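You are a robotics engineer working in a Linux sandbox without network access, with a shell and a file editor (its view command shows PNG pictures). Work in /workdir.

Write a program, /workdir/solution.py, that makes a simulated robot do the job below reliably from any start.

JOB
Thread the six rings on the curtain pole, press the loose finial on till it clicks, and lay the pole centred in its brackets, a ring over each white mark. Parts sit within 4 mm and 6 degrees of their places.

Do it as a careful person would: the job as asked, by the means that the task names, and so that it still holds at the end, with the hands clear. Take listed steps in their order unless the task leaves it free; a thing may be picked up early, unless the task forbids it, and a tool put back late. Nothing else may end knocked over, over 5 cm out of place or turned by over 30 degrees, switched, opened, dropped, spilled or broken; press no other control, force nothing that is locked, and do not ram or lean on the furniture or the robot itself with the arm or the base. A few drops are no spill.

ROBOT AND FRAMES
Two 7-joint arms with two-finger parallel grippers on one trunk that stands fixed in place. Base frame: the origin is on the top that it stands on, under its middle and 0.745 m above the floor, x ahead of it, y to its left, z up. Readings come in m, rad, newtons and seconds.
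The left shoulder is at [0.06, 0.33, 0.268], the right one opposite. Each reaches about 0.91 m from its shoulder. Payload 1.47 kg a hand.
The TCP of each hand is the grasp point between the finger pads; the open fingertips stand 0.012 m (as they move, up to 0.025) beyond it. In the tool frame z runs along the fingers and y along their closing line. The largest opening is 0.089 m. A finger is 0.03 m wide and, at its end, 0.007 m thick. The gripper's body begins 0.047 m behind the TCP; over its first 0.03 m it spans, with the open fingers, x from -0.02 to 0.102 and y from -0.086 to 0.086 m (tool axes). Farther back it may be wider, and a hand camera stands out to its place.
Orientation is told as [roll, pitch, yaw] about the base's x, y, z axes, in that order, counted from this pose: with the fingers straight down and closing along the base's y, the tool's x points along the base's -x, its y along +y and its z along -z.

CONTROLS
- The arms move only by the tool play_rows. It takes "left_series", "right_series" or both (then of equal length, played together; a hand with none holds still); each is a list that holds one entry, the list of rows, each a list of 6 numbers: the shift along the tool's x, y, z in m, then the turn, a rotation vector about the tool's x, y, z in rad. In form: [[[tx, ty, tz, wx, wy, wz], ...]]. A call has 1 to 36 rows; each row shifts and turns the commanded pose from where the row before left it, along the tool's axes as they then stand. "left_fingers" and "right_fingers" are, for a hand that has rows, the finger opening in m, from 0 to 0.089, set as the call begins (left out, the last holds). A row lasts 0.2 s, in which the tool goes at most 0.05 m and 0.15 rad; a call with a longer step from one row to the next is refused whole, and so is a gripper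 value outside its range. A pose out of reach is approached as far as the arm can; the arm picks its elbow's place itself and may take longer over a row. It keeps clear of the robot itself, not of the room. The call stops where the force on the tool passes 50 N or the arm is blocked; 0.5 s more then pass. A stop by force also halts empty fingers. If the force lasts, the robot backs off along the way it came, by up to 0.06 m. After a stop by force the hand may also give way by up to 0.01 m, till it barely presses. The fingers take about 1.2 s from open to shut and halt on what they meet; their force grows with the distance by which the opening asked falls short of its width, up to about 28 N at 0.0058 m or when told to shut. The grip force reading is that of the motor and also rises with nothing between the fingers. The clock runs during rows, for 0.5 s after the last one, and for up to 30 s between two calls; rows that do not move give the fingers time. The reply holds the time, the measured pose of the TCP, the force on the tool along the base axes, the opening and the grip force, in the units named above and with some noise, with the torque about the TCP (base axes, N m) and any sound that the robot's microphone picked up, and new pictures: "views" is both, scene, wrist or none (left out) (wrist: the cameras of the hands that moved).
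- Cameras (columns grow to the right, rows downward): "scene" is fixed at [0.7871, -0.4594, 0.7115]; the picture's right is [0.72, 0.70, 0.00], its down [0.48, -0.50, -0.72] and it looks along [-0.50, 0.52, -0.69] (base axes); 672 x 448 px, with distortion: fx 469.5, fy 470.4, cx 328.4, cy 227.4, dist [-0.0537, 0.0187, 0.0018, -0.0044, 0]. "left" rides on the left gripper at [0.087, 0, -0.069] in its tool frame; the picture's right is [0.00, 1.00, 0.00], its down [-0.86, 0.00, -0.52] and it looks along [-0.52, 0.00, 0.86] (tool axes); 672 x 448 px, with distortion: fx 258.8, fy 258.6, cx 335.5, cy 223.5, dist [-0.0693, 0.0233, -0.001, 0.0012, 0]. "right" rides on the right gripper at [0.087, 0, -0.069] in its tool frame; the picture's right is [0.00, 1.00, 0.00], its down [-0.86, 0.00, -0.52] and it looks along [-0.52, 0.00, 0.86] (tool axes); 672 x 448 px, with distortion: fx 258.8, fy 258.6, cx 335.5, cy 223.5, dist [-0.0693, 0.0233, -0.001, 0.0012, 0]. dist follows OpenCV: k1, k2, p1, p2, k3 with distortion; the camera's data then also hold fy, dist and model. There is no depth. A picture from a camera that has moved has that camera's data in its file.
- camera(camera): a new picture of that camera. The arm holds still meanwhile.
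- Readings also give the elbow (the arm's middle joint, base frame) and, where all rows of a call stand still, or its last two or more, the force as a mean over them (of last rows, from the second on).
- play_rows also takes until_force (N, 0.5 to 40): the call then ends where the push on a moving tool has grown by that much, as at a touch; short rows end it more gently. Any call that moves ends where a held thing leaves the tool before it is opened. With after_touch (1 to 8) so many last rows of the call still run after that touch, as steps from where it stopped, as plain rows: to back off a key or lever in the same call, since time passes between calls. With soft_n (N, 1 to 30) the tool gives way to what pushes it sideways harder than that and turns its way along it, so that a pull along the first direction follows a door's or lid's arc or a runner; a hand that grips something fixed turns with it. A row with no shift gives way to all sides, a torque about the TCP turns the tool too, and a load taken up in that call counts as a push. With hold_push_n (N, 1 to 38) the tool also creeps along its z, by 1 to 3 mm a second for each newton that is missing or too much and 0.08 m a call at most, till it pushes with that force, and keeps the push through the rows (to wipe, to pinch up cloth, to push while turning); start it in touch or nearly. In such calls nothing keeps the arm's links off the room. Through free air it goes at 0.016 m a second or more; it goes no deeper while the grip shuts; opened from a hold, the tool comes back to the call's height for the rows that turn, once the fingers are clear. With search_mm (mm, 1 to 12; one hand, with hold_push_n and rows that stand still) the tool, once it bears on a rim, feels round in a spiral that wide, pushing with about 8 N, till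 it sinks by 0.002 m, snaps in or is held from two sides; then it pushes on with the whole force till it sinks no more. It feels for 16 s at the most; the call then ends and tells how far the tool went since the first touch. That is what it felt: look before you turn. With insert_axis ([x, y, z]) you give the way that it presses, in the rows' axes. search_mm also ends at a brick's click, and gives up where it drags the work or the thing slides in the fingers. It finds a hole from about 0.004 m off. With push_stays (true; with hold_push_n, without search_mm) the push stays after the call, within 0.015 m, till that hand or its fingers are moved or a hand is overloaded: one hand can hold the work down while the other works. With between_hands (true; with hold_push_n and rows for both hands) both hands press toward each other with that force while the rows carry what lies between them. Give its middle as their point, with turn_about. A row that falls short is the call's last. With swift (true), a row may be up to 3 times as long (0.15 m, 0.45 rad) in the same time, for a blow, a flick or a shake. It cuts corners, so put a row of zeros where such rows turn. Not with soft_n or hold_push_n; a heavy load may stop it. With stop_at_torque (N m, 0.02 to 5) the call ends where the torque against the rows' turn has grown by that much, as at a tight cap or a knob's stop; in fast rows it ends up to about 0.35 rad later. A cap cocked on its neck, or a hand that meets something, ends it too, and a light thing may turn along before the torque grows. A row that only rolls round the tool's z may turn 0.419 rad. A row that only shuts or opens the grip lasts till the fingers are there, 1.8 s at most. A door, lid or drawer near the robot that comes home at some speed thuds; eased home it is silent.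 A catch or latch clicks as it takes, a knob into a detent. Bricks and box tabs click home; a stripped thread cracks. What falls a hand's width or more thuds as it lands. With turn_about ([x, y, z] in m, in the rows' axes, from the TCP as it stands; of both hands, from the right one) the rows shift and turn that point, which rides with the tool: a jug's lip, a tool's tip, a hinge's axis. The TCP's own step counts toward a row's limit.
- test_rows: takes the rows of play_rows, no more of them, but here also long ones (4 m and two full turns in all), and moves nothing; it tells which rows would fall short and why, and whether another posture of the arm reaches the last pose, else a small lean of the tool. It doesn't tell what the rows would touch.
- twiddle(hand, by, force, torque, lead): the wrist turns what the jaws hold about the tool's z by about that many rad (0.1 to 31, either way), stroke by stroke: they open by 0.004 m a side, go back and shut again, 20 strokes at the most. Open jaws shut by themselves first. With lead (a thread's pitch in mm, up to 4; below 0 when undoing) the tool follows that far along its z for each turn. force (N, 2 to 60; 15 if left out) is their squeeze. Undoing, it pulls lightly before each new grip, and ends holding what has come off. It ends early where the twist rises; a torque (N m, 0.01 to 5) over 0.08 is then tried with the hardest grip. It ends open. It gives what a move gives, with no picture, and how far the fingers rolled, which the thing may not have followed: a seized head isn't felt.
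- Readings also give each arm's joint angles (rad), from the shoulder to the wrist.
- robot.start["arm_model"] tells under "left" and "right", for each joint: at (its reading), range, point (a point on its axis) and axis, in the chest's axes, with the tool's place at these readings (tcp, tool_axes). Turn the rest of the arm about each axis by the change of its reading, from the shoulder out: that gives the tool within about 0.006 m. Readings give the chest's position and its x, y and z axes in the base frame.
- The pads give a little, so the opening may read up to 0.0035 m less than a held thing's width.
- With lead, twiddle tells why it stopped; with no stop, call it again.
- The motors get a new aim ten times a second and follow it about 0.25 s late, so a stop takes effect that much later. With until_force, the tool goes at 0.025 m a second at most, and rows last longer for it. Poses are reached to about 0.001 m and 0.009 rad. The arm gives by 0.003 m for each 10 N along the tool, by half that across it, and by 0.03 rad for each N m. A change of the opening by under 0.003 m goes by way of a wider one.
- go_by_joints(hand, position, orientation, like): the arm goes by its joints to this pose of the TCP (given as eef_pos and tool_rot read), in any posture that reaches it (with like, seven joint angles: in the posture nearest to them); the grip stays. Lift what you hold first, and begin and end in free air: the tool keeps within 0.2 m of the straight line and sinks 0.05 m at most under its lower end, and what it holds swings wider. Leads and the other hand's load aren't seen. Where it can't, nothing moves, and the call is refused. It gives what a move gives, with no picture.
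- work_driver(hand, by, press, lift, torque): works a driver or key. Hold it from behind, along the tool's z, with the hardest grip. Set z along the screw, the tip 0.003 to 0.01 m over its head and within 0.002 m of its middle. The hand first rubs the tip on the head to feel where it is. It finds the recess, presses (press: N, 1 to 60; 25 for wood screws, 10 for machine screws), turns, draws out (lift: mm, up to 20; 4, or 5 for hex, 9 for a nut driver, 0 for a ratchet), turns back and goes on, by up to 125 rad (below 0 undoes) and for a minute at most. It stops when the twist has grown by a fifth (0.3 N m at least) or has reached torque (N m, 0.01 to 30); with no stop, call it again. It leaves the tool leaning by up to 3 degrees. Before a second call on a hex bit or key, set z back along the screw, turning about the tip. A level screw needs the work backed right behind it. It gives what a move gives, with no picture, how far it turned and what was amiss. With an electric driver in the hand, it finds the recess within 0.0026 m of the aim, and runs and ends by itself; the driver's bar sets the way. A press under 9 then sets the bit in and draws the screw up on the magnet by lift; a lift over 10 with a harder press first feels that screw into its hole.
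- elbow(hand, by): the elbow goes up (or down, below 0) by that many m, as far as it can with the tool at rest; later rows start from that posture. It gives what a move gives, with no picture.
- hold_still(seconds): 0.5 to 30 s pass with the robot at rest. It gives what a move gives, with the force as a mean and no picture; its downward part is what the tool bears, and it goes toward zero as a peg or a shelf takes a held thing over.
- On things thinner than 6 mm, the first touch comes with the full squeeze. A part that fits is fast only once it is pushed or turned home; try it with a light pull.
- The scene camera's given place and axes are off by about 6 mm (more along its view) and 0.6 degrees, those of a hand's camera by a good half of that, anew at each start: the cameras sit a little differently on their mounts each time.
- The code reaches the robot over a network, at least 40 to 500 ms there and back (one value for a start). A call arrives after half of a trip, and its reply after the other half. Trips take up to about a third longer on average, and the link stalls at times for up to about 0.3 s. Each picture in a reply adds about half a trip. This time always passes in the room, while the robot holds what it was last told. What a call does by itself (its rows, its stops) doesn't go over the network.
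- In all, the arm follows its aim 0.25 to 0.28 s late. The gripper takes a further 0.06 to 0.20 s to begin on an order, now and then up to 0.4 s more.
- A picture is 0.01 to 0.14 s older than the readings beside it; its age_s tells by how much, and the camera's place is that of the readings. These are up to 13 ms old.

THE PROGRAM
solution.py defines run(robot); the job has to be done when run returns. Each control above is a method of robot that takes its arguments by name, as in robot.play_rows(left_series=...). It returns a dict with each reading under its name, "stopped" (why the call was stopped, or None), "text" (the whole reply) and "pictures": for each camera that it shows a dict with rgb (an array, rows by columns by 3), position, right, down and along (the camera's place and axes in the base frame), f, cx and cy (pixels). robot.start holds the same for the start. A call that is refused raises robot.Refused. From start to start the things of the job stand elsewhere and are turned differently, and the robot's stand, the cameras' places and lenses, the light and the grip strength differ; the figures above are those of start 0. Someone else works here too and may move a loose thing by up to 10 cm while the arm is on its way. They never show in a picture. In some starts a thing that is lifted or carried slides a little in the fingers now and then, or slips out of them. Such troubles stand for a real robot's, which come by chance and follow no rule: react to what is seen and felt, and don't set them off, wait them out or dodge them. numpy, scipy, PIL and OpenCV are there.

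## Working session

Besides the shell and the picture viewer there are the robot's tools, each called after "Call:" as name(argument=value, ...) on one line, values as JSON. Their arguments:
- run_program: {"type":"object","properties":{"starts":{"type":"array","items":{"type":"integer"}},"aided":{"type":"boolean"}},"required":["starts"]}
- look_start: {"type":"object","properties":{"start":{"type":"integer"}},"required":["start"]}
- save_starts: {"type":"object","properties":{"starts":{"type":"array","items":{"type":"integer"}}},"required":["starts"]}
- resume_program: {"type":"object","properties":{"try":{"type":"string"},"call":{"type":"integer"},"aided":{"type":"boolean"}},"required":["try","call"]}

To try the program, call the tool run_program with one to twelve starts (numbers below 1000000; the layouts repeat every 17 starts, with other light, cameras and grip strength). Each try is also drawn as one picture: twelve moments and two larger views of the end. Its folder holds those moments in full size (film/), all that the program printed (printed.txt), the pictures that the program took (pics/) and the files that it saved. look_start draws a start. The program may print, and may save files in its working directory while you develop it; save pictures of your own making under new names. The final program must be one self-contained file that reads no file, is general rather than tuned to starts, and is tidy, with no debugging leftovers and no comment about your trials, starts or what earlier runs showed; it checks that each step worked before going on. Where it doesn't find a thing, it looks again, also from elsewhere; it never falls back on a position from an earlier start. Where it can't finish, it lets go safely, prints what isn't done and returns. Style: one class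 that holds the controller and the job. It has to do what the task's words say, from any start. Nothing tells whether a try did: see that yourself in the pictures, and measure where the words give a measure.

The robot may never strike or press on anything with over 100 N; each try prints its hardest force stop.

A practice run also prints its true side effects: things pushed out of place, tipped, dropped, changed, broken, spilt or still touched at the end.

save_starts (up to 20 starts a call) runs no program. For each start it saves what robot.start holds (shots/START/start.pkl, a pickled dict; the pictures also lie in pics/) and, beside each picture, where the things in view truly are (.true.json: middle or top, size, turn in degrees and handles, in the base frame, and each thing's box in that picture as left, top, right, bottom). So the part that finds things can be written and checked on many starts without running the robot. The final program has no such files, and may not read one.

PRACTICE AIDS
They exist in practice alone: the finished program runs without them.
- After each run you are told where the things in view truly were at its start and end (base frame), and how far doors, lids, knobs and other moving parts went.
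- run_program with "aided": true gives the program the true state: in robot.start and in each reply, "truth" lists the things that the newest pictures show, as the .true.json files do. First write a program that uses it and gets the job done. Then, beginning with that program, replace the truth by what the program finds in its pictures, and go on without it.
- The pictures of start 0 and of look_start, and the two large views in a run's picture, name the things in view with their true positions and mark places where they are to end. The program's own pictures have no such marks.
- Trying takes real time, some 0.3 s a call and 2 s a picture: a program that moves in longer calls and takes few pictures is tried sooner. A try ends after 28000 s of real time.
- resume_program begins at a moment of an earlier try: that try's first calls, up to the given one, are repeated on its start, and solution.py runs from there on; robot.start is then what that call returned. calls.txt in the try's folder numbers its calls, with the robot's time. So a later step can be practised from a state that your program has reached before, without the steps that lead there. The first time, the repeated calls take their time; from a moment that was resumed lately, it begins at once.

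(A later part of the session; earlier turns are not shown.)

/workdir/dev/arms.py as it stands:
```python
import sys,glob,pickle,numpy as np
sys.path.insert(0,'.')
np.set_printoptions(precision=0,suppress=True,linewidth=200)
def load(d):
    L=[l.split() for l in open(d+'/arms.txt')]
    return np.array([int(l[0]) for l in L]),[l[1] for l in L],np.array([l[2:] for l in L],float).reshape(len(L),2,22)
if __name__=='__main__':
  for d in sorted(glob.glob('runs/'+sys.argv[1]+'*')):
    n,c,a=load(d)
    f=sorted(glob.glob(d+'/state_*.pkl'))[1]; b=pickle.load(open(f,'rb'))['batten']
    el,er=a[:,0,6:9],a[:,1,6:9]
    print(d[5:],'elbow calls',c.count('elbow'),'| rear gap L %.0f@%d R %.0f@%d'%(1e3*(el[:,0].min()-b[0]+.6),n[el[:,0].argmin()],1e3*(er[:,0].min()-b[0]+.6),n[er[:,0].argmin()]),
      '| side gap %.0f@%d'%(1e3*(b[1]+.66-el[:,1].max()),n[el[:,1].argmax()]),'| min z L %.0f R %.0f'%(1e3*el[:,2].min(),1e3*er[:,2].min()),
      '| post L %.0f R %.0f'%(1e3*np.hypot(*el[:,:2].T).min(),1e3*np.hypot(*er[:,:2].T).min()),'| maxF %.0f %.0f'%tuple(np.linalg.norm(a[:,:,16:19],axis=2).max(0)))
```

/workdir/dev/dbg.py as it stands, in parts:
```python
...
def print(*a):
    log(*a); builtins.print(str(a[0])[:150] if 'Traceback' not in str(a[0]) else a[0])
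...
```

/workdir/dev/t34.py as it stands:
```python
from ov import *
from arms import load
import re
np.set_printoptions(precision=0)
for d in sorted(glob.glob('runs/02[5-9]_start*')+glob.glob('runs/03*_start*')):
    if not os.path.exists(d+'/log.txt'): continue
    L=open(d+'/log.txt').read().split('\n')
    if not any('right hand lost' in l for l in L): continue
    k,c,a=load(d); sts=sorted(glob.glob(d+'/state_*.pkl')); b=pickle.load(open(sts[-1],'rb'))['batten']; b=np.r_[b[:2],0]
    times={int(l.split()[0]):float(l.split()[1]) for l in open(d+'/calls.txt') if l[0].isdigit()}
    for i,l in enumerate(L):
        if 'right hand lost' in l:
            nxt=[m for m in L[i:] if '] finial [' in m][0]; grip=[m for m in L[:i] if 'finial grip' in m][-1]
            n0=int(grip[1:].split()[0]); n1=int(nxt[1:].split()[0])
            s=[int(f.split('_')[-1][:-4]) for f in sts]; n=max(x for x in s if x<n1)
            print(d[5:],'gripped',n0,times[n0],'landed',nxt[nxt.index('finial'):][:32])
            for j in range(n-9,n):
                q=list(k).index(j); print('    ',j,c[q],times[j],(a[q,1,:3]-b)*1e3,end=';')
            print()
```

```bash
cd /workdir && cat > dev/t40.py <<'E'
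import sys; sys.path.insert(0,'dev')
from arms import *
d=sys.argv[1]; lo,hi=int(sys.argv[2]),int(sys.argv[3])
hands=sys.argv[4] if len(sys.argv)>4 else 'lr'
n,c,a=load('runs/'+d)
b=pickle.load(open(sorted(glob.glob('runs/'+d+'/state_*.pkl'))[1],'rb'))['batten']
print(b*1e3)
for i in range(len(n)):
    if lo<=n[i]<=hi:
        s='%d %-6s'%(n[i],c[i][:6])
        for h,k in (('l',0),('r',1)):
            if h in hands:
                q=a[i,k]; s+=' | %s p %s rot %s el %s j %s'%(h,(q[:3]-[b[0],b[1],0])*1e3,np.degrees(q[3:6]),q[6:9]*1e3,np.degrees(q[9:16]))
        print(s)
E
python3 dev/t40.py 033_start48 98 170 l; python3 dev/t40.py 033_start46 148 165 l
```

```text
[ 295. -140.   -2.]
98 camera | l p [183. 330.  46.] rot [  -0.   27. -180.] el [133. 232. 540.] j [ 71.  16. -43. 154.  20. -10.  12.]
99 play_r | l p [183. 329.  46.] rot [  -0.   27. -180.] el [133. 232. 540.] j [ 71.  16. -43. 154.  20. -10.  12.]
100 play_r | l p [183. 329.  46.] rot [  -0.   27. -180.] el [133. 232. 540.] j [ 71.  16. -43. 154.  20. -10.  12.]
101 elbow  | l p [183. 329.  46.] rot [  -0.   27. -180.] el [133. 232. 540.] j [ 71.  16. -43. 154.  20. -10.  12.]
102 play_r | l p [183. 329.  46.] rot [  -0.   27. -180.] el [133. 232. 540.] j [ 71.  16. -43. 154.  20. -10.  12.]
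103 camera | l p [183. 329.  46.] rot [  -0.   27. -180.] el [133. 232. 540.] j [ 71.  16. -43. 154.  20. -10.  12.]
104 play_r | l p [183. 329.  46.] rot [  -0.   27. -180.] el [133. 232. 540.] j [ 71.  16. -43. 154.  20. -10.  12.]
105 camera | l p [183. 329.  46.] rot [  -0.   27. -180.] el [133. 232. 540.] j [ 71.  16. -43. 154.  20. -10.  12.]
106 play_r | l p [183. 329.  46.] rot [  -0.   27. -180.] el [133. 232. 540.] j [ 71.  16. -43. 154.  20. -10.  12.]
107 camera | l p [183. 329.  46.] rot [  -0.   27. -180.] el [133. 232. 540.] j [ 71.  16. -43. 154.  20. -10.  12.]
108 play_r | l p [183. 330.  46.] rot [  -0.   27. -180.] el [133. 232. 540.] j [ 71.  16. -43. 154.  20. -10.  12.]
109 play_r | l p [183. 329.  46.] rot [  -0.   27. -180.] el [133. 232. 540.] j [ 71.  16. -43. 154.  20. -10.  12.]
110 play_r | l p [183. 329.  46.] rot [  -0.   27. -180.] el [133. 232. 540.] j [ 71.  16. -43. 154.  20. -10.  12.]
111 play_r | l p [183. 329.  46.] rot [  -0.   27. -180.] el [133. 232. 540.] j [ 71.  16. -43. 154.  20. -10.  12.]
112 camera | l p [183. 329.  46.] rot [  -0.   27. -180.] el [133. 232. 540.] j [ 71.  16. -43. 154.  20. -10.  12.]
113 play_r | l p [183. 329.  46.] rot [  -0.   27. -180.] el [133. 232. 540.] j [ 71.  16. -43. 154.  20. -10.  12.]
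114 play_r | l p [183. 329.  46.] rot [  -0.   27. -180.] el [133. 232. 540.] j [ 71.  16. -43. 154.  20. -10.  12.]
115 play_r | l p [183. 329.  46.] rot [  -0.   27. -180.] el [133. 232. 540.] j [ 71.  16. -43. 154.  20. -10.  12.]
116 play_r | l p [183. 328.  84.] rot [  -0.   28. -180.] el [ 89. 234. 548.] j [104.  15. -75. 154.  26.  -2.   7.]
117 play_r | l p [184. 330. 225.] rot [   0.   28. -180.] el [-32. 211. 525.] j [ 145.   35. -124.  146.   36.   32.   -4.]
118 play_r | l p [174. 330. 249.] rot [   0.   28. -180.] el [-52. 208. 515.] j [ 147.   40. -128.  145.   36.   38.   -5.]
119 play_r | l p [174. 330. 249.] rot [   0.   28. -180.] el [-52. 208. 515.] j [ 147.   40. -128.  145.   36.   39.   -5.]
120 play_r | l p [174. 330. 249.] rot [   0.   28. -180.] el [-52. 208. 515.] j [ 147.   40. -128.  145.   36.   39.   -5.]
121 play_r | l p [174. 330. 249.] rot [   0.   28. -180.] el [-52. 208. 515.] j [ 147.   40. -128.  145.   36.   39.   -5.]
122 play_r | l p [174. 330. 249.] rot [   0.   28. -180.] el [-52. 208. 515.] j [ 147.   40. -128.  145.   36.   39.   -5.]
123 camera | l p [174. 330. 249.] rot [   0.   28. -180.] el [-52. 208. 515.] j [ 147.   40. -128.  145.   36.   39.   -5.]
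124 camera | l p [174. 330. 249.] rot [   0.   28. -180.] el [-52. 208. 515.] j [ 147.   40. -128.  145.   36.   39.   -5.]
125 play_r | l p [174. 330. 249.] rot [   0.   28. -180.] el [-52. 208. 513.] j [ 147.   40. -128.  145.   36.   39.   -5.]
126 play_r | l p [174. 330. 249.] rot [   0.   28. -180.] el [-52. 208. 513.] j [ 147.   40. -128.  145.   36.   39.   -5.]
127 camera | l p [174. 330. 249.] rot [   0.   28. -180.] el [-52. 208. 513.] j [ 147.   40. -128.  145.   36.   39.   -5.]
128 camera | l p [174. 330. 249.] rot [   0.   28. -180.] el [-52. 208. 513.] j [ 147.   40. -128.  145.   36.   39.   -5.]
129 play_r | l p [174. 330. 249.] rot [   0.   28. -180.] el [-52. 211. 516.] j [ 148.   39. -128.  145.   35.   38.   -4.]
130 play_r | l p [174. 330. 249.] rot [   0.   28. -180.] el [-52. 211. 517.] j [ 148.   39. -128.  145.   35.   38.   -4.]
131 elbow  | l p [174. 330. 249.] rot [   0.   27. -180.] el [-38. 272. 544.] j [ 165.   30. -144.  147.   14.   33.   11.]
132 play_r | l p [141. 308. 221.] rot [ -13.   26. -156.] el [-37. 186. 508.] j [ 141.   38. -111.  136.    8.   54.   49.]
133 elbow  | l p [141. 308. 220.] rot [ -13.   26. -156.] el [ 12. 277. 558.] j [ 165.   19. -131.  135.  -19.   56.   70.]
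134 play_r | l p [110. 289. 192.] rot [ -26.   24. -132.] el [185. 327. 538.] j [ 158.  -20. -110.  114.  -35.   94.  114.]
135 elbow  | l p [109. 289. 192.] rot [ -26.   24. -131.] el [174. 314. 540.] j [ 163.  -16. -117.  114.  -32.   92.  112.]
136 play_r | l p [ 79. 274. 162.] rot [ -40.   22. -108.] el [268. 332. 479.] j [ 166.  -38. -119.  100.  -24.  107.  139.]
137 play_r | l p [ 79. 274. 162.] rot [ -40.   22. -108.] el [268. 332. 479.] j [ 166.  -38. -119.  100.  -24.  107.  138.]
138 play_r | l p [ 79. 274. 162.] rot [ -40.   22. -108.] el [268. 332. 479.] j [ 166.  -38. -119.  100.  -24.  107.  138.]
139 elbow  | l p [ 79. 274. 162.] rot [ -40.   22. -108.] el [268. 332. 479.] j [ 166.  -38. -119.  100.  -24.  107.  138.]
140 play_r | l p [ 79. 274. 162.] rot [ -40.   22. -108.] el [268. 332. 479.] j [ 166.  -38. -119.  100.  -24.  107.  138.]
141 play_r | l p [ 79. 274. 162.] rot [ -40.   22. -108.] el [268. 332. 479.] j [ 166.  -38. -119.  100.  -24.  107.  139.]
142 play_r | l p [ 79. 274. 221.] rot [ -39.   22. -107.] el [248. 331. 498.] j [ 165.  -34. -116.   96.  -21.  114.  138.]
143 elbow  | l p [ 79. 274. 221.] rot [ -39.   22. -107.] el [223. 307. 515.] j [ 174.  -26. -130.   96.  -16.  111.  131.]
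144 play_r | l p [128. 295. 234.] rot [ -39.   22. -152.] el [231. 334. 511.] j [ 160.  -31. -103.  105.  -47.  112.  103.]
145 elbow  | l p [128. 295. 234.] rot [ -39.   22. -152.] el [184. 299. 536.] j [ 173.  -19. -123.  106.  -39.  104.   94.]
146 play_r | l p [174. 321. 248.] rot [-39.  22. 163.] el [147. 404. 542.] j [114. -25. -65. 130. -66.  85.  66.]
147 play_r | l p [174. 321. 246.] rot [-39.  22. 163.] el [148. 405. 543.] j [115. -25. -65. 130. -66.  85.  66.]
148 play_r | l p [174. 322. 246.] rot [-39.  22. 163.] el [148. 405. 543.] j [115. -25. -65. 130. -66.  85.  66.]
149 camera | l p [174. 322. 246.] rot [-39.  22. 163.] el [148. 405. 543.] j [115. -25. -65. 130. -66.  85.  66.]
150 play_r | l p [174. 322. 246.] rot [-39.  22. 163.] el [148. 405. 543.] j [115. -25. -65. 130. -66.  85.  66.]
151 play_r | l p [174. 322. 246.] rot [-39.  22. 163.] el [143. 401. 543.] j [115. -25. -65. 130. -66.  85.  66.]
152 camera | l p [174. 322. 246.] rot [-39.  22. 163.] el [143. 401. 543.] j [115. -25. -65. 130. -66.  85.  66.]
153 play_r | l p [174. 321. 246.] rot [-39.  22. 163.] el [143. 401. 543.] j [115. -25. -65. 130. -66.  85.  66.]
154 camera | l p [174. 321. 246.] rot [-39.  22. 163.] el [143. 401. 543.] j [115. -25. -65. 130. -66.  85.  66.]
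155 play_r | l p [174. 322. 246.] rot [-39.  22. 163.] el [143. 401. 543.] j [115. -25. -65. 130. -66.  85.  66.]
156 play_r | l p [174. 322. 246.] rot [-39.  22. 163.] el [143. 401. 543.] j [115. -25. -65. 130. -66.  85.  66.]
157 play_r | l p [174. 322. 246.] rot [-39.  22. 163.] el [143. 401. 543.] j [115. -25. -65. 130. -66.  85.  66.]
158 play_r | l p [174. 322. 246.] rot [-39.  22. 163.] el [143. 401. 543.] j [115. -25. -65. 130. -66.  85.  66.]
159 play_r | l p [174. 322. 246.] rot [-39.  22. 163.] el [143. 401. 543.] j [115. -25. -65. 130. -66.  85.  66.]
160 play_r | l p [174. 322. 246.] rot [-39.  22. 163.] el [143. 401. 543.] j [115. -25. -65. 130. -66.  85.  66.]
161 camera | l p [174. 322. 246.] rot [-39.  22. 163.] el [143. 401. 543.] j [115. -25. -65. 130. -66.  85.  66.]
162 play_r | l p [174. 322. 246.] rot [-39.  22. 163.] el [147. 407. 540.] j [116. -26. -66. 130. -66.  86.  66.]
163 play_r | l p [174. 322. 246.] rot [-39.  22. 163.] el [147. 407. 540.] j [116. -26. -66. 130. -66.  86.  66.]
164 play_r | l p [174. 322. 246.] rot [-39.  22. 163.] el [147. 407. 540.] j [116. -26. -66. 130. -66.  86.  66.]
165 elbow  | l p [174. 321. 246.] rot [-39.  22. 163.] el [115. 377. 560.] j [100. -16. -55. 131. -60.  77.  62.]
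166 play_r | l p [175. 322. 250.] rot [-21.  26. 170.] el [111. 454. 535.] j [ 94. -31. -53. 135. -61.  69.  65.]
167 play_r | l p [175. 322. 250.] rot [-21.  26. 170.] el [113. 450. 536.] j [ 94. -31. -53. 135. -61.  69.  65.]
168 play_r | l p [175. 322. 250.] rot [-21.  26. 170.] el [113. 450. 536.] j [ 94. -31. -53. 135. -61.  69.  65.]
169 play_r | l p [175. 322. 250.] rot [-21.  26. 170.] el [113. 450. 536.] j [ 94. -31. -53. 135. -61.  69.  65.]
170 play_r | l p [175. 322. 250.] rot [-21.  26. 170.] el [113. 450. 536.] j [ 94. -31. -53. 135. -61.  69.  65.]
[345. -90.  -2.]
148 play_r | l p [ 78. 274. 161.] rot [ -39.   22. -107.] el [273. 349. 476.] j [ 162.  -40. -121.   96.  -30.  109.  132.]
149 play_r | l p [ 79. 274. 162.] rot [ -39.   22. -107.] el [276. 350. 474.] j [ 163.  -40. -121.   96.  -30.  110.  132.]
150 play_r | l p [ 79. 274. 162.] rot [ -39.   22. -107.] el [276. 350. 474.] j [ 163.  -40. -121.   96.  -30.  110.  132.]
151 play_r | l p [ 79. 274. 162.] rot [ -39.   22. -107.] el [276. 350. 474.] j [ 163.  -40. -121.   96.  -30.  110.  132.]
152 play_r | l p [ 79. 274. 162.] rot [ -39.   22. -107.] el [276. 350. 474.] j [ 163.  -40. -121.   96.  -30.  110.  132.]
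153 play_r | l p [ 79. 274. 162.] rot [ -39.   22. -107.] el [276. 350. 474.] j [ 163.  -40. -121.   96.  -30.  110.  132.]
154 play_r | l p [ 79. 274. 162.] rot [ -39.   22. -107.] el [276. 350. 474.] j [ 163.  -40. -121.   96.  -30.  110.  132.]
155 play_r | l p [ 79. 275. 221.] rot [ -40.   22. -107.] el [260. 345. 489.] j [ 162.  -37. -118.   91.  -27.  117.  130.]
156 elbow  | l p [ 79. 274. 221.] rot [ -40.   22. -107.] el [240. 320. 502.] j [ 171.  -30. -132.   91.  -22.  114.  124.]
157 play_r | l p [119. 193. 222.] rot [ -39.   22. -147.] el [328. 300. 392.] j [175. -65. -89.  81. -70. 138. 116.]
158 elbow  | l p [119. 193. 222.] rot [ -39.   22. -147.] el [322. 299. 408.] j [175. -61. -94.  81. -66. 135. 114.]
159 play_r | l p [121. 193. 222.] rot [ -39.   22. -147.] el [322. 299. 408.] j [175. -61. -94.  81. -67. 135. 114.]
160 play_r | l p [121. 193. 222.] rot [ -39.   22. -147.] el [322. 299. 408.] j [175. -61. -94.  81. -67. 135. 114.]
161 elbow  | l p [121. 193. 222.] rot [ -39.   22. -147.] el [322. 299. 408.] j [175. -61. -94.  81. -67. 135. 114.]
162 play_r | l p [214. 319. 246.] rot [-39.  22. 162.] el [262. 481. 423.] j [131. -61. -74. 122. -96. 111.  60.]
163 play_r | l p [214. 319. 246.] rot [-39.  22. 162.] el [262. 481. 423.] j [131. -61. -74. 121. -96. 111.  60.]
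164 elbow  | l p [214. 319. 246.] rot [-40.  22. 162.] el [127. 349. 556.] j [116.  -9. -86. 123. -62.  64.  52.]
165 play_r | l p [139. 189. 238.] rot [-40.  22. 132.] el [133. 397. 547.] j [110. -23. -62. 135. -75.  62.  50.]
```

```bash
cd /workdir && python3 dev/t40.py 033_start60 112 126 r;  python3 dev/t40.py 033_start60 112 126 l; python3 dev/t34.py 2>&1 | tail -30; sed -n 112,126p runs/033_start60/calls.txt | cut -c1-200
```

```text
[ 345. -190.    0.]
112 camera | r p [ 107. -288.  109.] rot [ -0.  -0. 165.] el [ 117. -351.  558.] j [ -7.   1. -14. 137.   1.  42.  -7.]
113 play_r | r p [ 106. -288.   58.] rot [  0.   0. 165.] el [ 149. -353.  552.] j [ -7.   8. -13. 140.   3.  33.  -8.]
114 play_r | r p [ 106. -288.   59.] rot [  0.   0. 165.] el [ 150. -354.  550.] j [ -7.   8. -13. 140.   3.  33.  -8.]
115 play_r | r p [ 106. -288.   98.] rot [  0.   0. 165.] el [ 122. -349.  557.] j [ -7.   2. -14. 138.   1.  40.  -6.]
116 play_r | r p [ 106. -288.   98.] rot [  0.   0. 165.] el [ 122. -349.  557.] j [ -7.   2. -14. 138.   1.  40.  -6.]
117 play_r | r p [ 106. -288.   98.] rot [  0.   0. 165.] el [ 122. -349.  557.] j [ -7.   2. -14. 138.   1.  40.  -6.]
118 play_r | r p [ 106. -288.   98.] rot [  0.   0. 165.] el [ 122. -349.  557.] j [ -7.   2. -14. 138.   1.  40.  -6.]
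119 play_r | r p [ 107. -288.  151.] rot [  0.   0. 165.] el [  90. -347.  563.] j [ -7.  -4. -14. 135.  -1.  49.  -5.]
120 play_r | r p [  97. -144.  150.] rot [  -8.    6. -179.] el [  43. -338.  566.] j [  3. -14.  -7. 147.  10.  42. -14.]
121 play_r | r p [ 91.   0. 149.] rot [ -17.   11. -163.] el [  50. -335.  561.] j [ 17. -12.  -3. 147.  28.  37. -25.]
122 play_r | r p [ 86. 147. 149.] rot [ -25.   16. -149.] el [ 102. -304.  560.] j [ 27.  -1.   3. 137.  46.  37. -41.]
123 play_r | r p [ 86. 147. 149.] rot [ -25.   16. -149.] el [ 102. -304.  560.] j [ 27.  -1.   3. 137.  46.  37. -41.]
124 play_r | r p [ 92. -41. 183.] rot [ -17.   11. -158.] el [  32. -343.  565.] j [ 13. -16.  -6. 144.  23.  48. -32.]
125 play_r | r p [  95. -231.  217.] rot [  -8.    6. -169.] el [  31. -345.  563.] j [ -2. -16. -16. 135.   7.  59. -32.]
126 play_r | r p [ 101. -419.  251.] rot [   0.   -0. -180.] el [ 104. -360.  561.] j [-11.   1. -25. 113.  -0.  67. -36.]
[ 345. -190.    0.]
112 camera | l p [186. 331.  52.] rot [ -0.  23. 180.] el [155. 218. 527.] j [ 60.  21. -34. 138.   6.   4.  24.]
113 play_r | l p [186. 331.  52.] rot [ -0.  23. 180.] el [155. 218. 527.] j [ 60.  21. -34. 138.   6.   4.  24.]
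114 play_r | l p [186. 331.  52.] rot [ -0.  23. 180.] el [155. 218. 527.] j [ 60.  21. -34. 138.   6.   4.  24.]
115 play_r | l p [186. 331.  52.] rot [ -0.  23. 180.] el [155. 218. 527.] j [ 60.  21. -34. 138.   6.   4.  24.]
116 play_r | l p [186. 331.  89.] rot [ -0.  23. 180.] el [132. 238. 540.] j [ 69.  15. -44. 138.   0.  10.  27.]
117 play_r | l p [186. 331. 230.] rot [   0.   23. -180.] el [100. 357. 564.] j [ 82. -10. -56. 129. -29.  38.  45.]
118 play_r | l p [178. 329. 254.] rot [   0.   23. -180.] el [ 94. 375. 561.] j [ 81. -14. -52. 128. -31.  44.  47.]
119 play_r | l p [178. 329. 254.] rot [   0.   23. -180.] el [ 98. 373. 561.] j [ 81. -14. -52. 128. -31.  44.  47.]
120 play_r | l p [178. 329. 254.] rot [   0.   23. -180.] el [ 98. 373. 561.] j [ 81. -14. -52. 128. -31.  44.  47.]
121 play_r | l p [178. 329. 254.] rot [   0.   23. -180.] el [ 98. 373. 561.] j [ 81. -14. -52. 128. -31.  44.  47.]
122 play_r | l p [178. 329. 254.] rot [   0.   23. -180.] el [ 98. 373. 561.] j [ 81. -14. -52. 128. -31.  44.  47.]
123 play_r | l p [178. 329. 254.] rot [   0.   23. -180.] el [ 98. 373. 561.] j [ 81. -14. -52. 128. -31.  44.  47.]
124 play_r | l p [178. 329. 254.] rot [   0.   23. -180.] el [ 98. 373. 561.] j [ 81. -14. -52. 128. -31.  44.  47.]
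125 play_r | l p [178. 329. 254.] rot [   0.   23. -180.] el [ 98. 373. 561.] j [ 81. -14. -52. 128. -31.  44.  47.]
126 play_r | l p [178. 329. 254.] rot [   0.   23. -180.] el [ 98. 373. 561.] j [ 81. -14. -52. 128. -31.  44.  47.]
025_start17 gripped 151 204.6 landed finial [ 85.2 -75.4  25.2] err [
     166 play_rows 231.8 [  70. -138.  181.];     167 play_rows 233.2 [  70. -138.  181.];     168 play_rows 235.3 [  81. -232.  204.];     169 elbow 236.4 [  81. -232.  204.];     170 play_rows 238.4 [ 101. -333.  227.];     171 play_rows 240.6 [ 102. -419.  251.];     172 elbow 241.8 [ 102. -419.  251.];     173 play_rows 244.0 [ 102. -419.  251.];     174 elbow 245.0 [ 102. -419.  251.];
025_start17 gripped 197 276.4 landed finial [  67.9 -220.6   25. ] er
     361 elbow 506.1 [  71. -249.  201.];     362 play_rows 508.4 [  71. -249.  201.];     363 play_rows 510.5 [  66. -218.  198.];     364 play_rows 511.9 [  66. -218.  198.];     365 play_rows 513.3 [  83. -320.  225.];     366 play_rows 514.9 [ 102. -419.  249.];     367 elbow 516.2 [ 102. -419.  249.];     368 play_rows 519.2 [ 102. -419.  249.];     369 elbow 520.1 [ 102. -419.  249.];
025_start20 gripped 113 177.1 landed finial [ 31.3 -54.   41.4] err [
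     133 play_rows 210.5 [ 72. -53. 152.];     134 play_rows 212.0 [ 72. -53. 152.];     135 elbow 213.1 [ 72. -53. 152.];     136 play_rows 215.2 [  81. -176.  184.];     137 play_rows 217.5 [  91. -298.  218.];     138 elbow 218.5 [  91. -297.  218.];     139 play_rows 220.9 [  98. -419.  250.];     140 elbow 222.1 [  98. -419.  250.];     141 play_rows 224.5 [  98. -419.  250.];
025_start22 gripped 110 182.0 landed finial [ 135.8 -306.2   48.1] er
     104 play_rows 172.1 [ 139. -305.  110.];     105 play_rows 173.3 [ 138. -302.  108.];     106 play_rows 174.5 [ 138. -303.  108.];     107 camera 174.8 [ 138. -303.  108.];     108 play_rows 178.5 [ 138. -303.   59.];     109 play_rows 180.1 [ 139. -303.   59.];     110 play_rows 182.0 [ 140. -303.  101.];     111 play_rows 183.6 [ 140. -303.  100.];     112 play_rows 185.2 [ 138. -304.  149.];
027_start35 gripped 147 244.7 landed finial [ 79.6 -41.7  26.4] err [
     156 play_rows 261.0 [173. 144. 141.];     157 play_rows 263.4 [173. 145. 139.];     158 camera 263.8 [173. 145. 139.];     159 camera 264.3 [173. 145. 139.];     160 play_rows 267.7 [123. -53. 170.];     161 play_rows 268.7 [124. -54. 170.];     162 play_rows 270.2 [124. -53. 169.];     163 play_rows 272.1 [ 113. -235.  210.];     164 play_rows 274.1 [ 104. -421.  253.];
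027_start38 gripped 111 181.7 landed finial [ -22.3 -277.    26. ] er
     131 play_rows 218.1 [  59. -218.  203.];     132 elbow 219.4 [  59. -218.  203.];     133 play_rows 220.9 [  80. -320.  225.];     134 elbow 222.0 [  80. -319.  225.];     135 play_rows 223.8 [  99. -421.  249.];     136 play_rows 225.7 [  99. -420.  249.];     137 elbow 226.9 [  99. -420.  249.];     138 play_rows 229.3 [  99. -420.  249.];     139 elbow 230.4 [  99. -420.  249.];
027_start42 gripped 113 187.1 landed finial [  94.7 -250.    26.3] er
     121 camera 200.8 [171. 145. 141.];     122 play_rows 203.2 [170. 144. 139.];     123 play_rows 205.6 [171. 144. 140.];     124 camera 205.9 [171. 144. 140.];     125 camera 206.4 [171. 144. 140.];     126 play_rows 209.9 [118. -52. 171.];     127 play_rows 212.7 [  74. -251.  200.];     128 play_rows 214.3 [  74. -251.  200.];     129 play_rows 216.1 [ 100. -422.  251.];
033_start48 gripped 115 162.6 landed finial [  61.4 -236.2   25.6] er
     137 play_rows 197.4 [  98. -203.  178.];     138 play_rows 198.8 [  98. -203.  177.];     139 elbow 200.1 [  98. -203.  177.];     140 play_rows 201.6 [  98. -312.  213.];     141 play_rows 203.2 [ 101. -419.  251.];     142 play_rows 204.8 [ 100. -419.  251.];     143 elbow 205.9 [ 100. -419.  251.];     144 play_rows 208.1 [ 100. -419.  251.];     145 elbow 209.3 [ 100. -419.  251.];
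Traceback (most recent call last):
  File "/workdir/dev/t34.py", line 13, in <module>
    nxt=[m for m in L[i:] if '] finial [' in m][0]; grip=[m for m in L[:i] if 'finial grip' in m][-1]
        ~~~~~~~~~~~~~~~~~~~~~~~~~~~~~~~~~~~~~~~^^^
IndexError: list index out of range
112 189.0 s camera
113 192.9 s play_rows
114 194.8 s play_rows
115 196.7 s play_rows
116 199.4 s play_rows
117 202.5 s play_rows
118 204.0 s play_rows
119 205.7 s play_rows
120 207.6 s play_rows
121 210.2 s play_rows
122 212.8 s play_rows
123 214.5 s play_rows
124 217.2 s play_rows
125 219.1 s play_rows
126 221.2 s play_rows
```

```bash
cd /workdir && ls runs/033_start60 runs/033_start60/film runs/033_start60/pics | head -120; cat runs/033_start60/*.txt | grep -i -n "finial" | grep -v "grip\|not found" | cut -c1-260 | head
```

```text
runs/033_start60:
arms.txt
calls.txt
film
film.png
log.txt
pics
printed.txt
solution.py
state_000.pkl
state_041.pkl
state_098.pkl
state_115.pkl
state_127.pkl
state_156.pkl
state_186.pkl
state_216.pkl
state_246.pkl
state_268.pkl
state_278.pkl

runs/033_start60/film:
00_0s.png
01_26s.png
02_50s.png
03_73s.png
04_100s.png
05_128s.png
06_175s.png
07_217s.png
08_264s.png
09_328s.png
10_379s.png
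11_456s.png

runs/033_start60/pics:
000_left.json
000_left.png
000_right.json
000_right.png
000_scene.json
000_scene.png
006_right.json
006_right.png
009_right.json
009_right.png
015_right.json
015_right.png
020_right.json
020_right.png
024_right.json
024_right.png
037_left.json
037_left.png
042_left.json
042_left.png
046_left.json
046_left.png
050_left.json
050_left.png
056_left.json
056_left.png
060_left.json
060_left.png
064_left.json
064_left.png
067_left.json
067_left.png
070_left.json
070_left.png
072_left.json
072_left.png
078_left.json
078_left.png
096_right.json
096_right.png
097_left.json
097_left.png
100_right.json
100_right.png
101_left.json
101_left.png
107_right.json
107_right.png
108_left.json
108_left.png
114_right.json
114_right.png
115_left.json
115_left.png
121_right.json
121_right.png
122_left.json
122_left.png
126_right.json
126_right.png
130_right.json
130_right.png
132_right.json
132_right.png
138_right.json
138_right.png
159_right.json
159_right.png
161_right.json
161_right.png
165_right.json
165_right.png
168_right.json
168_right.png
173_right.json
173_right.png
177_right.json
177_right.png
178_scene.json
178_scene.png
180_right.json
180_right.png
183_right.json
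183_right.png
596:[107 181s] finial [ 106.3 -287.9   48.8] err [ 0.2 -0.1  0.8] tilt 0.0/0 0.64 0.83
615:Not done: pressing the finial on, laying the pole in its brackets, centring the pole and its rings.
625:Not done: pressing the finial on, laying the pole in its brackets, centring the pole and its rings.
```

View /workdir/runs/033_start60/film.png

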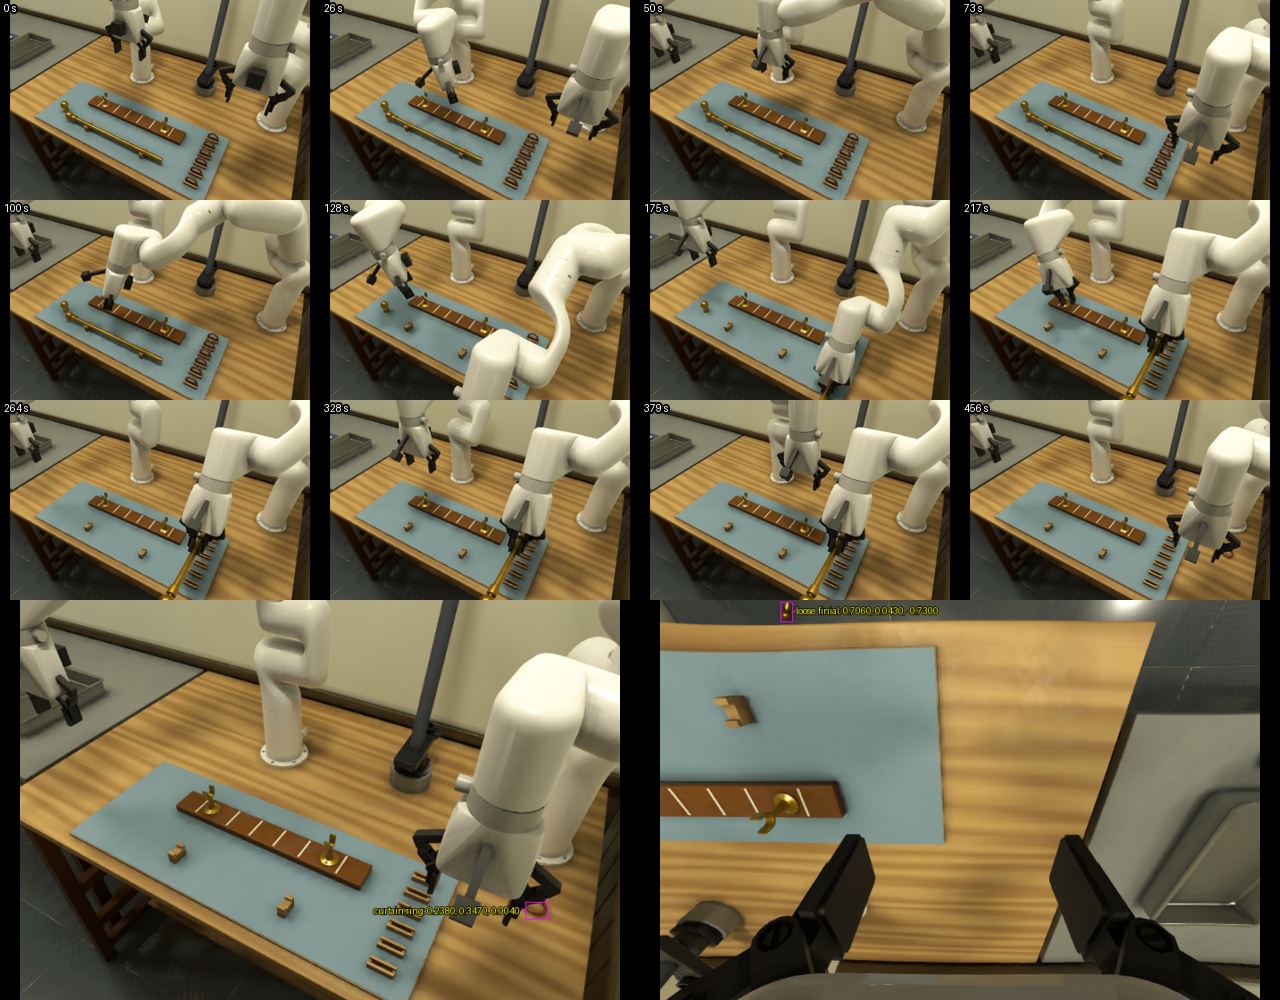

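```bash
cd /workdir && python3 dev/t40.py 033_start60 240 280 lr | cut -c1-230
```

```text
[ 345. -190.    0.]
240 elbow  | l p [177. 331. 255.] rot [   0.   23. -180.] el [ 94. 376. 561.] j [ 79. -14. -51. 128. -31.  44.  47.] | r p [ 73. 206. 131.] rot [   0.    0. -180.] el [ 172. -281.  540.] j [  9.  15.  37. 119. -12.  50.  52.]
241 play_r | l p [177. 330. 255.] rot [   0.   23. -180.] el [ 94. 376. 561.] j [ 79. -14. -51. 128. -31.  44.  47.] | r p [ 44.  68. 140.] rot [   0.    0. -180.] el [  55. -303.  563.] j [ -0.  -9.  32. 141.   7.  47.  27.]
242 camera | l p [177. 330. 255.] rot [   0.   23. -180.] el [ 94. 376. 561.] j [ 79. -14. -51. 128. -31.  44.  47.] | r p [ 44.  68. 140.] rot [   0.    0. -180.] el [  55. -303.  563.] j [ -0.  -9.  32. 141.   7.  47.  27.]
243 play_r | l p [177. 330. 255.] rot [   0.   23. -180.] el [ 94. 376. 561.] j [ 79. -14. -51. 128. -31.  44.  47.] | r p [ 63. -95. 176.] rot [ -0.   0. 180.] el [  10. -308.  562.] j [-10. -20.  17. 145.   7.  54.   1.]
244 play_r | l p [177. 330. 255.] rot [   0.   23. -180.] el [ 94. 376. 561.] j [ 79. -14. -51. 128. -31.  44.  47.] | r p [  80. -256.  214.] rot [   0.   -0. -180.] el [  31. -318.  564.] j [-19. -16.   2. 136.   0.  60. -18.]
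245 play_r | l p [177. 330. 255.] rot [   0.   23. -180.] el [ 94. 376. 561.] j [ 79. -14. -51. 128. -31.  44.  47.] | r p [ 101. -419.  248.] rot [   0.   -0. -180.] el [ 106. -360.  559.] j [-27.   1.  -9. 113.  -0.  67. -36.]
246 play_r | l p [177. 330. 254.] rot [  -0.   23. -180.] el [ 94. 372. 561.] j [ 79. -14. -51. 128. -31.  44.  47.] | r p [ 101. -420.  248.] rot [   0.   -0. -180.] el [ 106. -363.  562.] j [-27.   1.  -9. 113.  -0.  67. -36.]
247 play_r | l p [177. 331. 254.] rot [   0.   23. -180.] el [ 91. 376. 560.] j [ 79. -14. -51. 129. -32.  43.  47.] | r p [ 101. -420.  248.] rot [   0.   -0. -180.] el [ 106. -363.  562.] j [-27.   1.  -9. 113.  -0.  67. -36.]
248 play_r | l p [177. 332. 254.] rot [   0.   23. -180.] el [ 91. 376. 560.] j [ 79. -14. -51. 129. -32.  43.  47.] | r p [  99. -288.  252.] rot [   0.    0. -180.] el [  50. -329.  567.] j [-19. -12.  -1. 126.  -1.  66. -21.]
249 camera | l p [177. 332. 254.] rot [   0.   23. -180.] el [ 91. 376. 560.] j [ 79. -14. -51. 129. -32.  43.  47.] | r p [  99. -288.  252.] rot [   0.    0. -180.] el [  50. -329.  567.] j [-19. -12.  -1. 126.  -1.  66. -21.]
250 play_r | l p [177. 331. 254.] rot [   0.   23. -180.] el [ 91. 376. 560.] j [ 79. -14. -51. 129. -32.  44.  47.] | r p [  73. -300.  291.] rot [  -0.    0. -180.] el [  24. -321.  563.] j [-21. -17.  -3. 124.  -1.  73. -24.]
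251 camera | l p [177. 331. 254.] rot [   0.   23. -180.] el [ 91. 376. 560.] j [ 79. -14. -51. 129. -32.  44.  47.] | r p [  73. -300.  291.] rot [  -0.    0. -180.] el [  24. -321.  563.] j [-21. -17.  -3. 124.  -1.  73. -24.]
252 play_r | l p [177. 331. 255.] rot [   0.   23. -180.] el [ 91. 376. 560.] j [ 79. -14. -51. 129. -32.  44.  47.] | r p [  72. -150.  292.] rot [   0.    0. -180.] el [  -4. -300.  554.] j [-15. -25.  11. 130.   5.  74.  -6.]
253 play_r | l p [177. 332. 254.] rot [   0.   23. -180.] el [ 91. 376. 560.] j [ 79. -14. -51. 129. -32.  43.  47.] | r p [ 75.  -0. 291.] rot [  0.  -0. 180.] el [  12. -300.  560.] j [ -8. -20.  25. 124.   9.  74.  14.]
254 camera | l p [177. 332. 254.] rot [   0.   23. -180.] el [ 91. 376. 560.] j [ 79. -14. -51. 129. -32.  43.  47.] | r p [ 75.  -0. 291.] rot [  0.  -0. 180.] el [  12. -300.  560.] j [ -8. -20.  25. 124.   9.  74.  14.]
255 elbow  | l p [177. 331. 255.] rot [   0.   23. -180.] el [ 91. 376. 560.] j [ 79. -14. -51. 129. -32.  43.  47.] | r p [ 75.  -0. 291.] rot [  0.  -0. 180.] el [   8. -301.  562.] j [ -8. -20.  25. 124.   9.  74.  13.]
256 play_r | l p [177. 331. 255.] rot [   0.   23. -180.] el [ 91. 376. 560.] j [ 79. -14. -51. 129. -32.  43.  47.] | r p [  7. 163. 251.] rot [ -0.  -0. 180.] el [  20. -294.  561.] j [ -2. -15.  44. 124.  11.  67.  37.]
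257 elbow  | l p [177. 331. 254.] rot [   0.   23. -180.] el [ 91. 376. 560.] j [ 79. -14. -51. 129. -32.  43.  47.] | r p [  7. 162. 252.] rot [ -0.  -0. 180.] el [  20. -294.  561.] j [ -2. -15.  44. 124.  11.  67.  37.]
258 play_r | l p [176. 333. 254.] rot [  0.  23. 179.] el [ 90. 380. 560.] j [ 79. -15. -51. 129. -32.  43.  46.] | r p [-62. 322. 211.] rot [  0.  -0. 180.] el [ 154. -266.  539.] j [ 12.  16.  57. 108. -15.  64.  75.]
259 elbow  | l p [176. 332. 254.] rot [  0.  23. 179.] el [ 95. 377. 559.] j [ 79. -15. -51. 129. -32.  43.  46.] | r p [-63. 323. 211.] rot [ -0.  -0. 180.] el [ 132. -255.  549.] j [ 26.  12.  41. 109.  -8.  63.  71.]
260 play_r | l p [176. 330. 256.] rot [  0.  23. 180.] el [ 94. 375. 560.] j [ 79. -14. -51. 128. -31.  44.  47.] | r p [-97. 394. 192.] rot [   0.   -1. -180.] el [ 166. -208.  513.] j [ 37.  25.  40.  96. -17.  65.  82.]
261 elbow  | l p [177. 330. 256.] rot [  0.  23. 180.] el [ 94. 375. 560.] j [ 79. -14. -51. 128. -31.  44.  47.] | r p [-93. 392. 194.] rot [  0.  -0. 180.] el [ 145. -200.  522.] j [ 47.  22.  27.  97. -10.  64.  77.]
262 play_r | l p [177. 330. 256.] rot [  0.  23. 180.] el [ 94. 375. 560.] j [ 79. -14. -51. 128. -31.  44.  47.] | r p [-48. 190. 206.] rot [ -0.  -0. 180.] el [  43. -320.  566.] j [ 33. -11.  20. 132.   5.  59.  50.]
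263 play_r | l p [177. 330. 256.] rot [  0.  23. 180.] el [ 94. 375. 560.] j [ 79. -14. -51. 128. -31.  44.  47.] | r p [ 15.  -7. 223.] rot [ -0.  -0. 180.] el [ -20. -369.  550.] j [ 24. -27.  -0. 144.   0.  64.  24.]
264 play_r | l p [177. 330. 256.] rot [  0.  23. 180.] el [ 94. 375. 560.] j [ 79. -14. -51. 128. -31.  44.  47.] | r p [  58. -212.  236.] rot [   0.   -0. -180.] el [ -15. -364.  551.] j [ 11. -25. -20. 138. -10.  66.  -3.]
265 elbow  | l p [177. 330. 256.] rot [  0.  23. 180.] el [ 94. 375. 560.] j [ 79. -14. -51. 128. -31.  44.  47.] | r p [  58. -212.  236.] rot [   0.   -0. -180.] el [ -15. -364.  551.] j [ 11. -25. -20. 138. -10.  66.  -3.]
266 play_r | l p [177. 330. 256.] rot [  0.  23. 180.] el [ 94. 375. 560.] j [ 79. -14. -51. 128. -31.  44.  47.] | r p [ 100. -420.  250.] rot [   0.   -0. -180.] el [ 105. -360.  564.] j [  4.   1. -40. 113.   0.  67. -36.]
267 play_r | l p [177. 330. 256.] rot [  0.  23. 180.] el [ 94. 375. 560.] j [ 79. -14. -51. 128. -31.  44.  47.] | r p [ 101. -420.  250.] rot [   0.   -0. -180.] el [ 104. -359.  560.] j [  4.   1. -40. 113.   0.  67. -36.]
268 play_r | l p [163. 347. 249.] rot [ -1.  17. 178.] el [ 88. 371. 562.] j [ 73. -13. -46. 127. -23.  49.  38.] | r p [ 101. -420.  250.] rot [   0.   -0. -180.] el [ 104. -359.  560.] j [  4.   1. -40. 113.   0.  67. -36.]
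269 play_r | l p [163. 347. 249.] rot [ -1.  17. 178.] el [ 88. 371. 562.] j [ 73. -13. -46. 127. -23.  49.  38.] | r p [ 100. -420.  250.] rot [   0.   -0. -180.] el [ 106. -360.  561.] j [  4.   1. -40. 113.   0.  67. -36.]
270 play_r | l p [103. 330. 252.] rot [  0.   0. 180.] el [ 89. 367. 560.] j [ 76. -12. -46. 122. -10.  67.  34.] | r p [ 100. -420.  250.] rot [   0.   -0. -180.] el [ 106. -360.  561.] j [  4.   1. -40. 113.   0.  67. -36.]
271 camera | l p [103. 330. 252.] rot [  0.   0. 180.] el [ 89. 367. 560.] j [ 76. -12. -46. 122. -10.  67.  34.] | r p [ 100. -420.  250.] rot [   0.   -0. -180.] el [ 106. -360.  561.] j [  4.   1. -40. 113.   0.  67. -36.]
272 play_r | l p [ 72. 301. 291.] rot [   0.   -0. -180.] el [ 82. 374. 560.] j [ 76. -15. -40. 118. -10.  74.  40.] | r p [ 100. -420.  250.] rot [   0.   -0. -180.] el [ 106. -360.  561.] j [  4.   1. -40. 113.   0.  67. -36.]
273 camera | l p [ 72. 301. 291.] rot [   0.   -0. -180.] el [ 82. 374. 560.] j [ 76. -15. -40. 118. -10.  74.  40.] | r p [ 100. -420.  250.] rot [   0.   -0. -180.] el [ 106. -360.  561.] j [  4.   1. -40. 113.   0.  67. -36.]
274 elbow  | l p [ 73. 301. 291.] rot [   0.   -0. -180.] el [ 82. 374. 560.] j [ 76. -15. -40. 118. -10.  74.  40.] | r p [ 100. -420.  250.] rot [   0.   -0. -180.] el [ 106. -360.  561.] j [  4.   1. -40. 113.   0.  67. -36.]
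275 play_r | l p [ 76. 318. 286.] rot [ -0.  -0. 175.] el [ 83. 389. 559.] j [ 78. -17. -43. 120. -12.  74.  35.] | r p [ 100. -420.  250.] rot [   0.   -0. -180.] el [ 106. -360.  561.] j [  4.   1. -40. 113.   0.  67. -36.]
276 play_r | l p [ 76. 318. 287.] rot [ -0.  -0. 175.] el [ 83. 389. 559.] j [ 78. -17. -43. 120. -12.  74.  35.] | r p [ 100. -420.  250.] rot [   0.   -0. -180.] el [ 106. -360.  561.] j [  4.   1. -40. 113.   0.  67. -36.]
277 elbow  | l p [ 75. 318. 287.] rot [ -0.  -0. 175.] el [ 67. 360. 564.] j [ 57. -14. -25. 120.  -6.  73.  30.] | r p [ 100. -420.  250.] rot [   0.   -0. -180.] el [ 106. -360.  561.] j [  4.   1. -40. 113.   0.  67. -36.]
278 play_r | l p [141. 421. 249.] rot [   0.    0. -180.] el [ 81. 351. 565.] j [ 49.  -9. -34. 121.  -5.  66.  17.] | r p [ 100. -420.  250.] rot [   0.   -0. -180.] el [ 106. -360.  561.] j [  4.   1. -40. 113.   0.  67. -36.]
279 play_r | l p [141. 420. 250.] rot [  0.   0. 180.] el [ 81. 351. 565.] j [ 49.  -9. -34. 121.  -5.  66.  17.] | r p [  99. -420.  250.] rot [  0.   0. 180.] el [ 101. -362.  560.] j [  4.   0. -40. 113.   0.  66. -36.]
280 play_r | l p [102. 331. 251.] rot [ -0.  -0. 180.] el [ 81. 341. 566.] j [ 53.  -9. -25. 122.  -4.  67.  30.] | r p [  99. -420.  250.] rot [  0.   0. 180.] el [ 101. -362.  560.] j [  4.   0. -40. 113.   0.  66. -36.]
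```

```bash
cd /workdir && cat > dev/t41.py <<'E'
import sys; sys.path.insert(0,'dev')
from arms import *
import matplotlib; matplotlib.use('Agg')
import matplotlib.pyplot as plt
ds=sorted(glob.glob('runs/'+sys.argv[1]+'*'))
fig,ax=plt.subplots((len(ds)+1)//2,2,figsize=(18,2.1*((len(ds)+1)//2)),squeeze=False)
for d,x in zip(ds,ax.ravel()):
    n,c,a=load(d); S=sorted(glob.glob(d+'/state_*.pkl')); b=pickle.load(open(S[1],'rb'))['batten']
    x.plot(n,np.degrees(a[:,0,9]),'r',n,np.degrees(a[:,0,10]),'m',n,np.degrees(a[:,1,9]),'b',n,np.degrees(a[:,1,10]),'c',lw=1)
    for s in S: x.axvline(int(s[-7:-4]),color='k',lw=.4)
    x.set_title('%s (%.0f,%.0f)'%(d[5:],b[0]*1e3,b[1]*1e3),fontsize=8); x.set_ylim(-180,180); x.grid(alpha=.3)
plt.tight_layout(); plt.savefig('tmp/j1.png',dpi=75)
E
python3 dev/t41.py 033; python3 - <<'E'
import pickle,numpy as np
np.set_printoptions(precision=4,suppress=True)
s=pickle.load(open('/workdir/shots/0/start.pkl','rb'))
import pprint; pprint.pprint(s['arm_model'],width=200)
print([k for k in s])
E
```

```text
{'left': {'at': [-0.64263, -0.30805, 0.36844, 2.03313, 0.11118, 1.39818, 2.83232],
          'axis': [[0.0, 0.0, -1.0], [-0.5993, 0.8006, 0.0], [0.2428, 0.1817, -0.9529], [-0.2842, 0.9525, 0.1092], [-0.9384, -0.2997, 0.1719], [-0.3043, 0.9526, 0.0], [0.0002, 0.0001, 1.0]],
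          'point': [[0.06, 0.33, 0.0], [0.06, 0.33, 0.0], [-0.0111, 0.2768, 0.2792], [0.0376, 0.2896, 0.2941], [0.3742, 0.3881, 0.3111], [0.3742, 0.3881, 0.3111], [0.4466, 0.4112, 0.2141]],
          'range': [[-3.05433, 3.05433], [-2.02458, 2.05949], [-3.05433, 3.05433], [-0.05236, 3.15905], [-3.05433, 3.05433], [-1.65806, 3.10669], [-3.05433, 3.05433]],
          'slides': [False, False, False, False, False, False, False],
          'tcp': [0.4465, 0.4112, 0.0643],
          'tool_axes': [[-1.0, 0.0002, 0.0002], [0.0002, 1.0, -0.0001], [-0.0002, -0.0001, -1.0]]},
 'right': {'at': [0.48712, 0.03752, 0.12654, 1.64201, -0.00489, 1.46241, -2.52741],
           'axis': [[0.0, 0.0, 1.0], [-0.468, 0.8837, 0.0], [0.0331, 0.0175, 0.9993], [-0.5757, 0.8176, 0.0047], [0.8126, 0.5728, -0.1081], [-0.5761, 0.8173, 0.0], [0.0001, 0.0, -1.0]],
           'point': [[0.06, -0.33, 0.0], [0.06, -0.33, 0.0], [0.0697, -0.3249, 0.2928], [0.1126, -0.2947, 0.2909], [0.398, -0.094, 0.3309], [0.398, -0.094, 0.3309], [0.4601, -0.0502, 0.2339]],
           'range': [[-3.05433, 3.05433], [-2.02458, 2.05949], [-3.05433, 3.05433], [-0.05236, 3.15905], [-3.05433, 3.05433], [-1.65806, 3.10669], [-3.05433, 3.05433]],
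           'slides': [False, False, False, False, False, False, False],
           'tcp': [0.4601, -0.0502, 0.0841],
           'tool_axes': [[-1.0, 0.0002, -0.0001], [0.0002, 1.0, 0.0], [0.0001, 0.0, -1.0]]}}
['stopped', 'text', 'clock', 'left_eef_pos', 'left_tool_rot', 'left_ft_force', 'left_moment', 'left_width', 'left_grip_force', 'left_joint angles', 'left_elbow', 'right_eef_pos', 'right_tool_rot', 'right_ft_force', 'right_moment', 'right_width', 'right_grip_force', 'right_joint angles', 'right_elbow', 'chest position', 'chest axes', 'pictures', 'arm_model']Traceback (most recent call last):
  File "/workdir/dev/t41.py", line 3, in <module>
    import matplotlib; matplotlib.use('Agg')
    ^^^^^^^^^^^^^^^^^
ModuleNotFoundError: No module named 'matplotlib'
```

```bash
cd /workdir && cat > dev/t41.py <<'E'
import sys; sys.path.insert(0,'dev')
from arms import *
import cv2
ds=sorted(glob.glob('runs/'+sys.argv[1]+'*'))
W,H=700,170
im=np.full((H*((len(ds)+1)//2),2*W,3),255,np.uint8)
for k,d in enumerate(ds):
    n,c,a=load(d); S=sorted(glob.glob(d+'/state_*.pkl')); b=pickle.load(open(S[1],'rb'))['batten']
    ox,oy=(k%2)*W,(k//2)*H
    f=lambda n,v:np.c_[ox+10+n*1.3,oy+H/2-np.degrees(v)*H/380].astype(np.int32)
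    for v in (-175,-90,0,90,175): cv2.polylines(im,[f(np.array([0,520]),np.radians([v,v]))],0,(200,200,200))
    for s in S: cv2.polylines(im,[f(np.array([int(s[-7:-4])]*2),np.radians([-175,175]))],0,(150,150,150))
    for v,col in ((a[:,0,9],(0,0,255)),(a[:,0,10],(200,0,200)),(a[:,1,9],(255,0,0)),(a[:,1,10],(160,160,0))):
        m=n<520; cv2.polylines(im,[f(n[m],v[m])],0,col)
    cv2.putText(im,'%s (%.0f,%.0f)'%(d[5:],b[0]*1e3,b[1]*1e3),(ox+14,oy+H-14),0,.5,(0,0,0))
cv2.imwrite('tmp/j1.png',im)
E
python3 dev/t41.py 033
```

```text
(no output)
```

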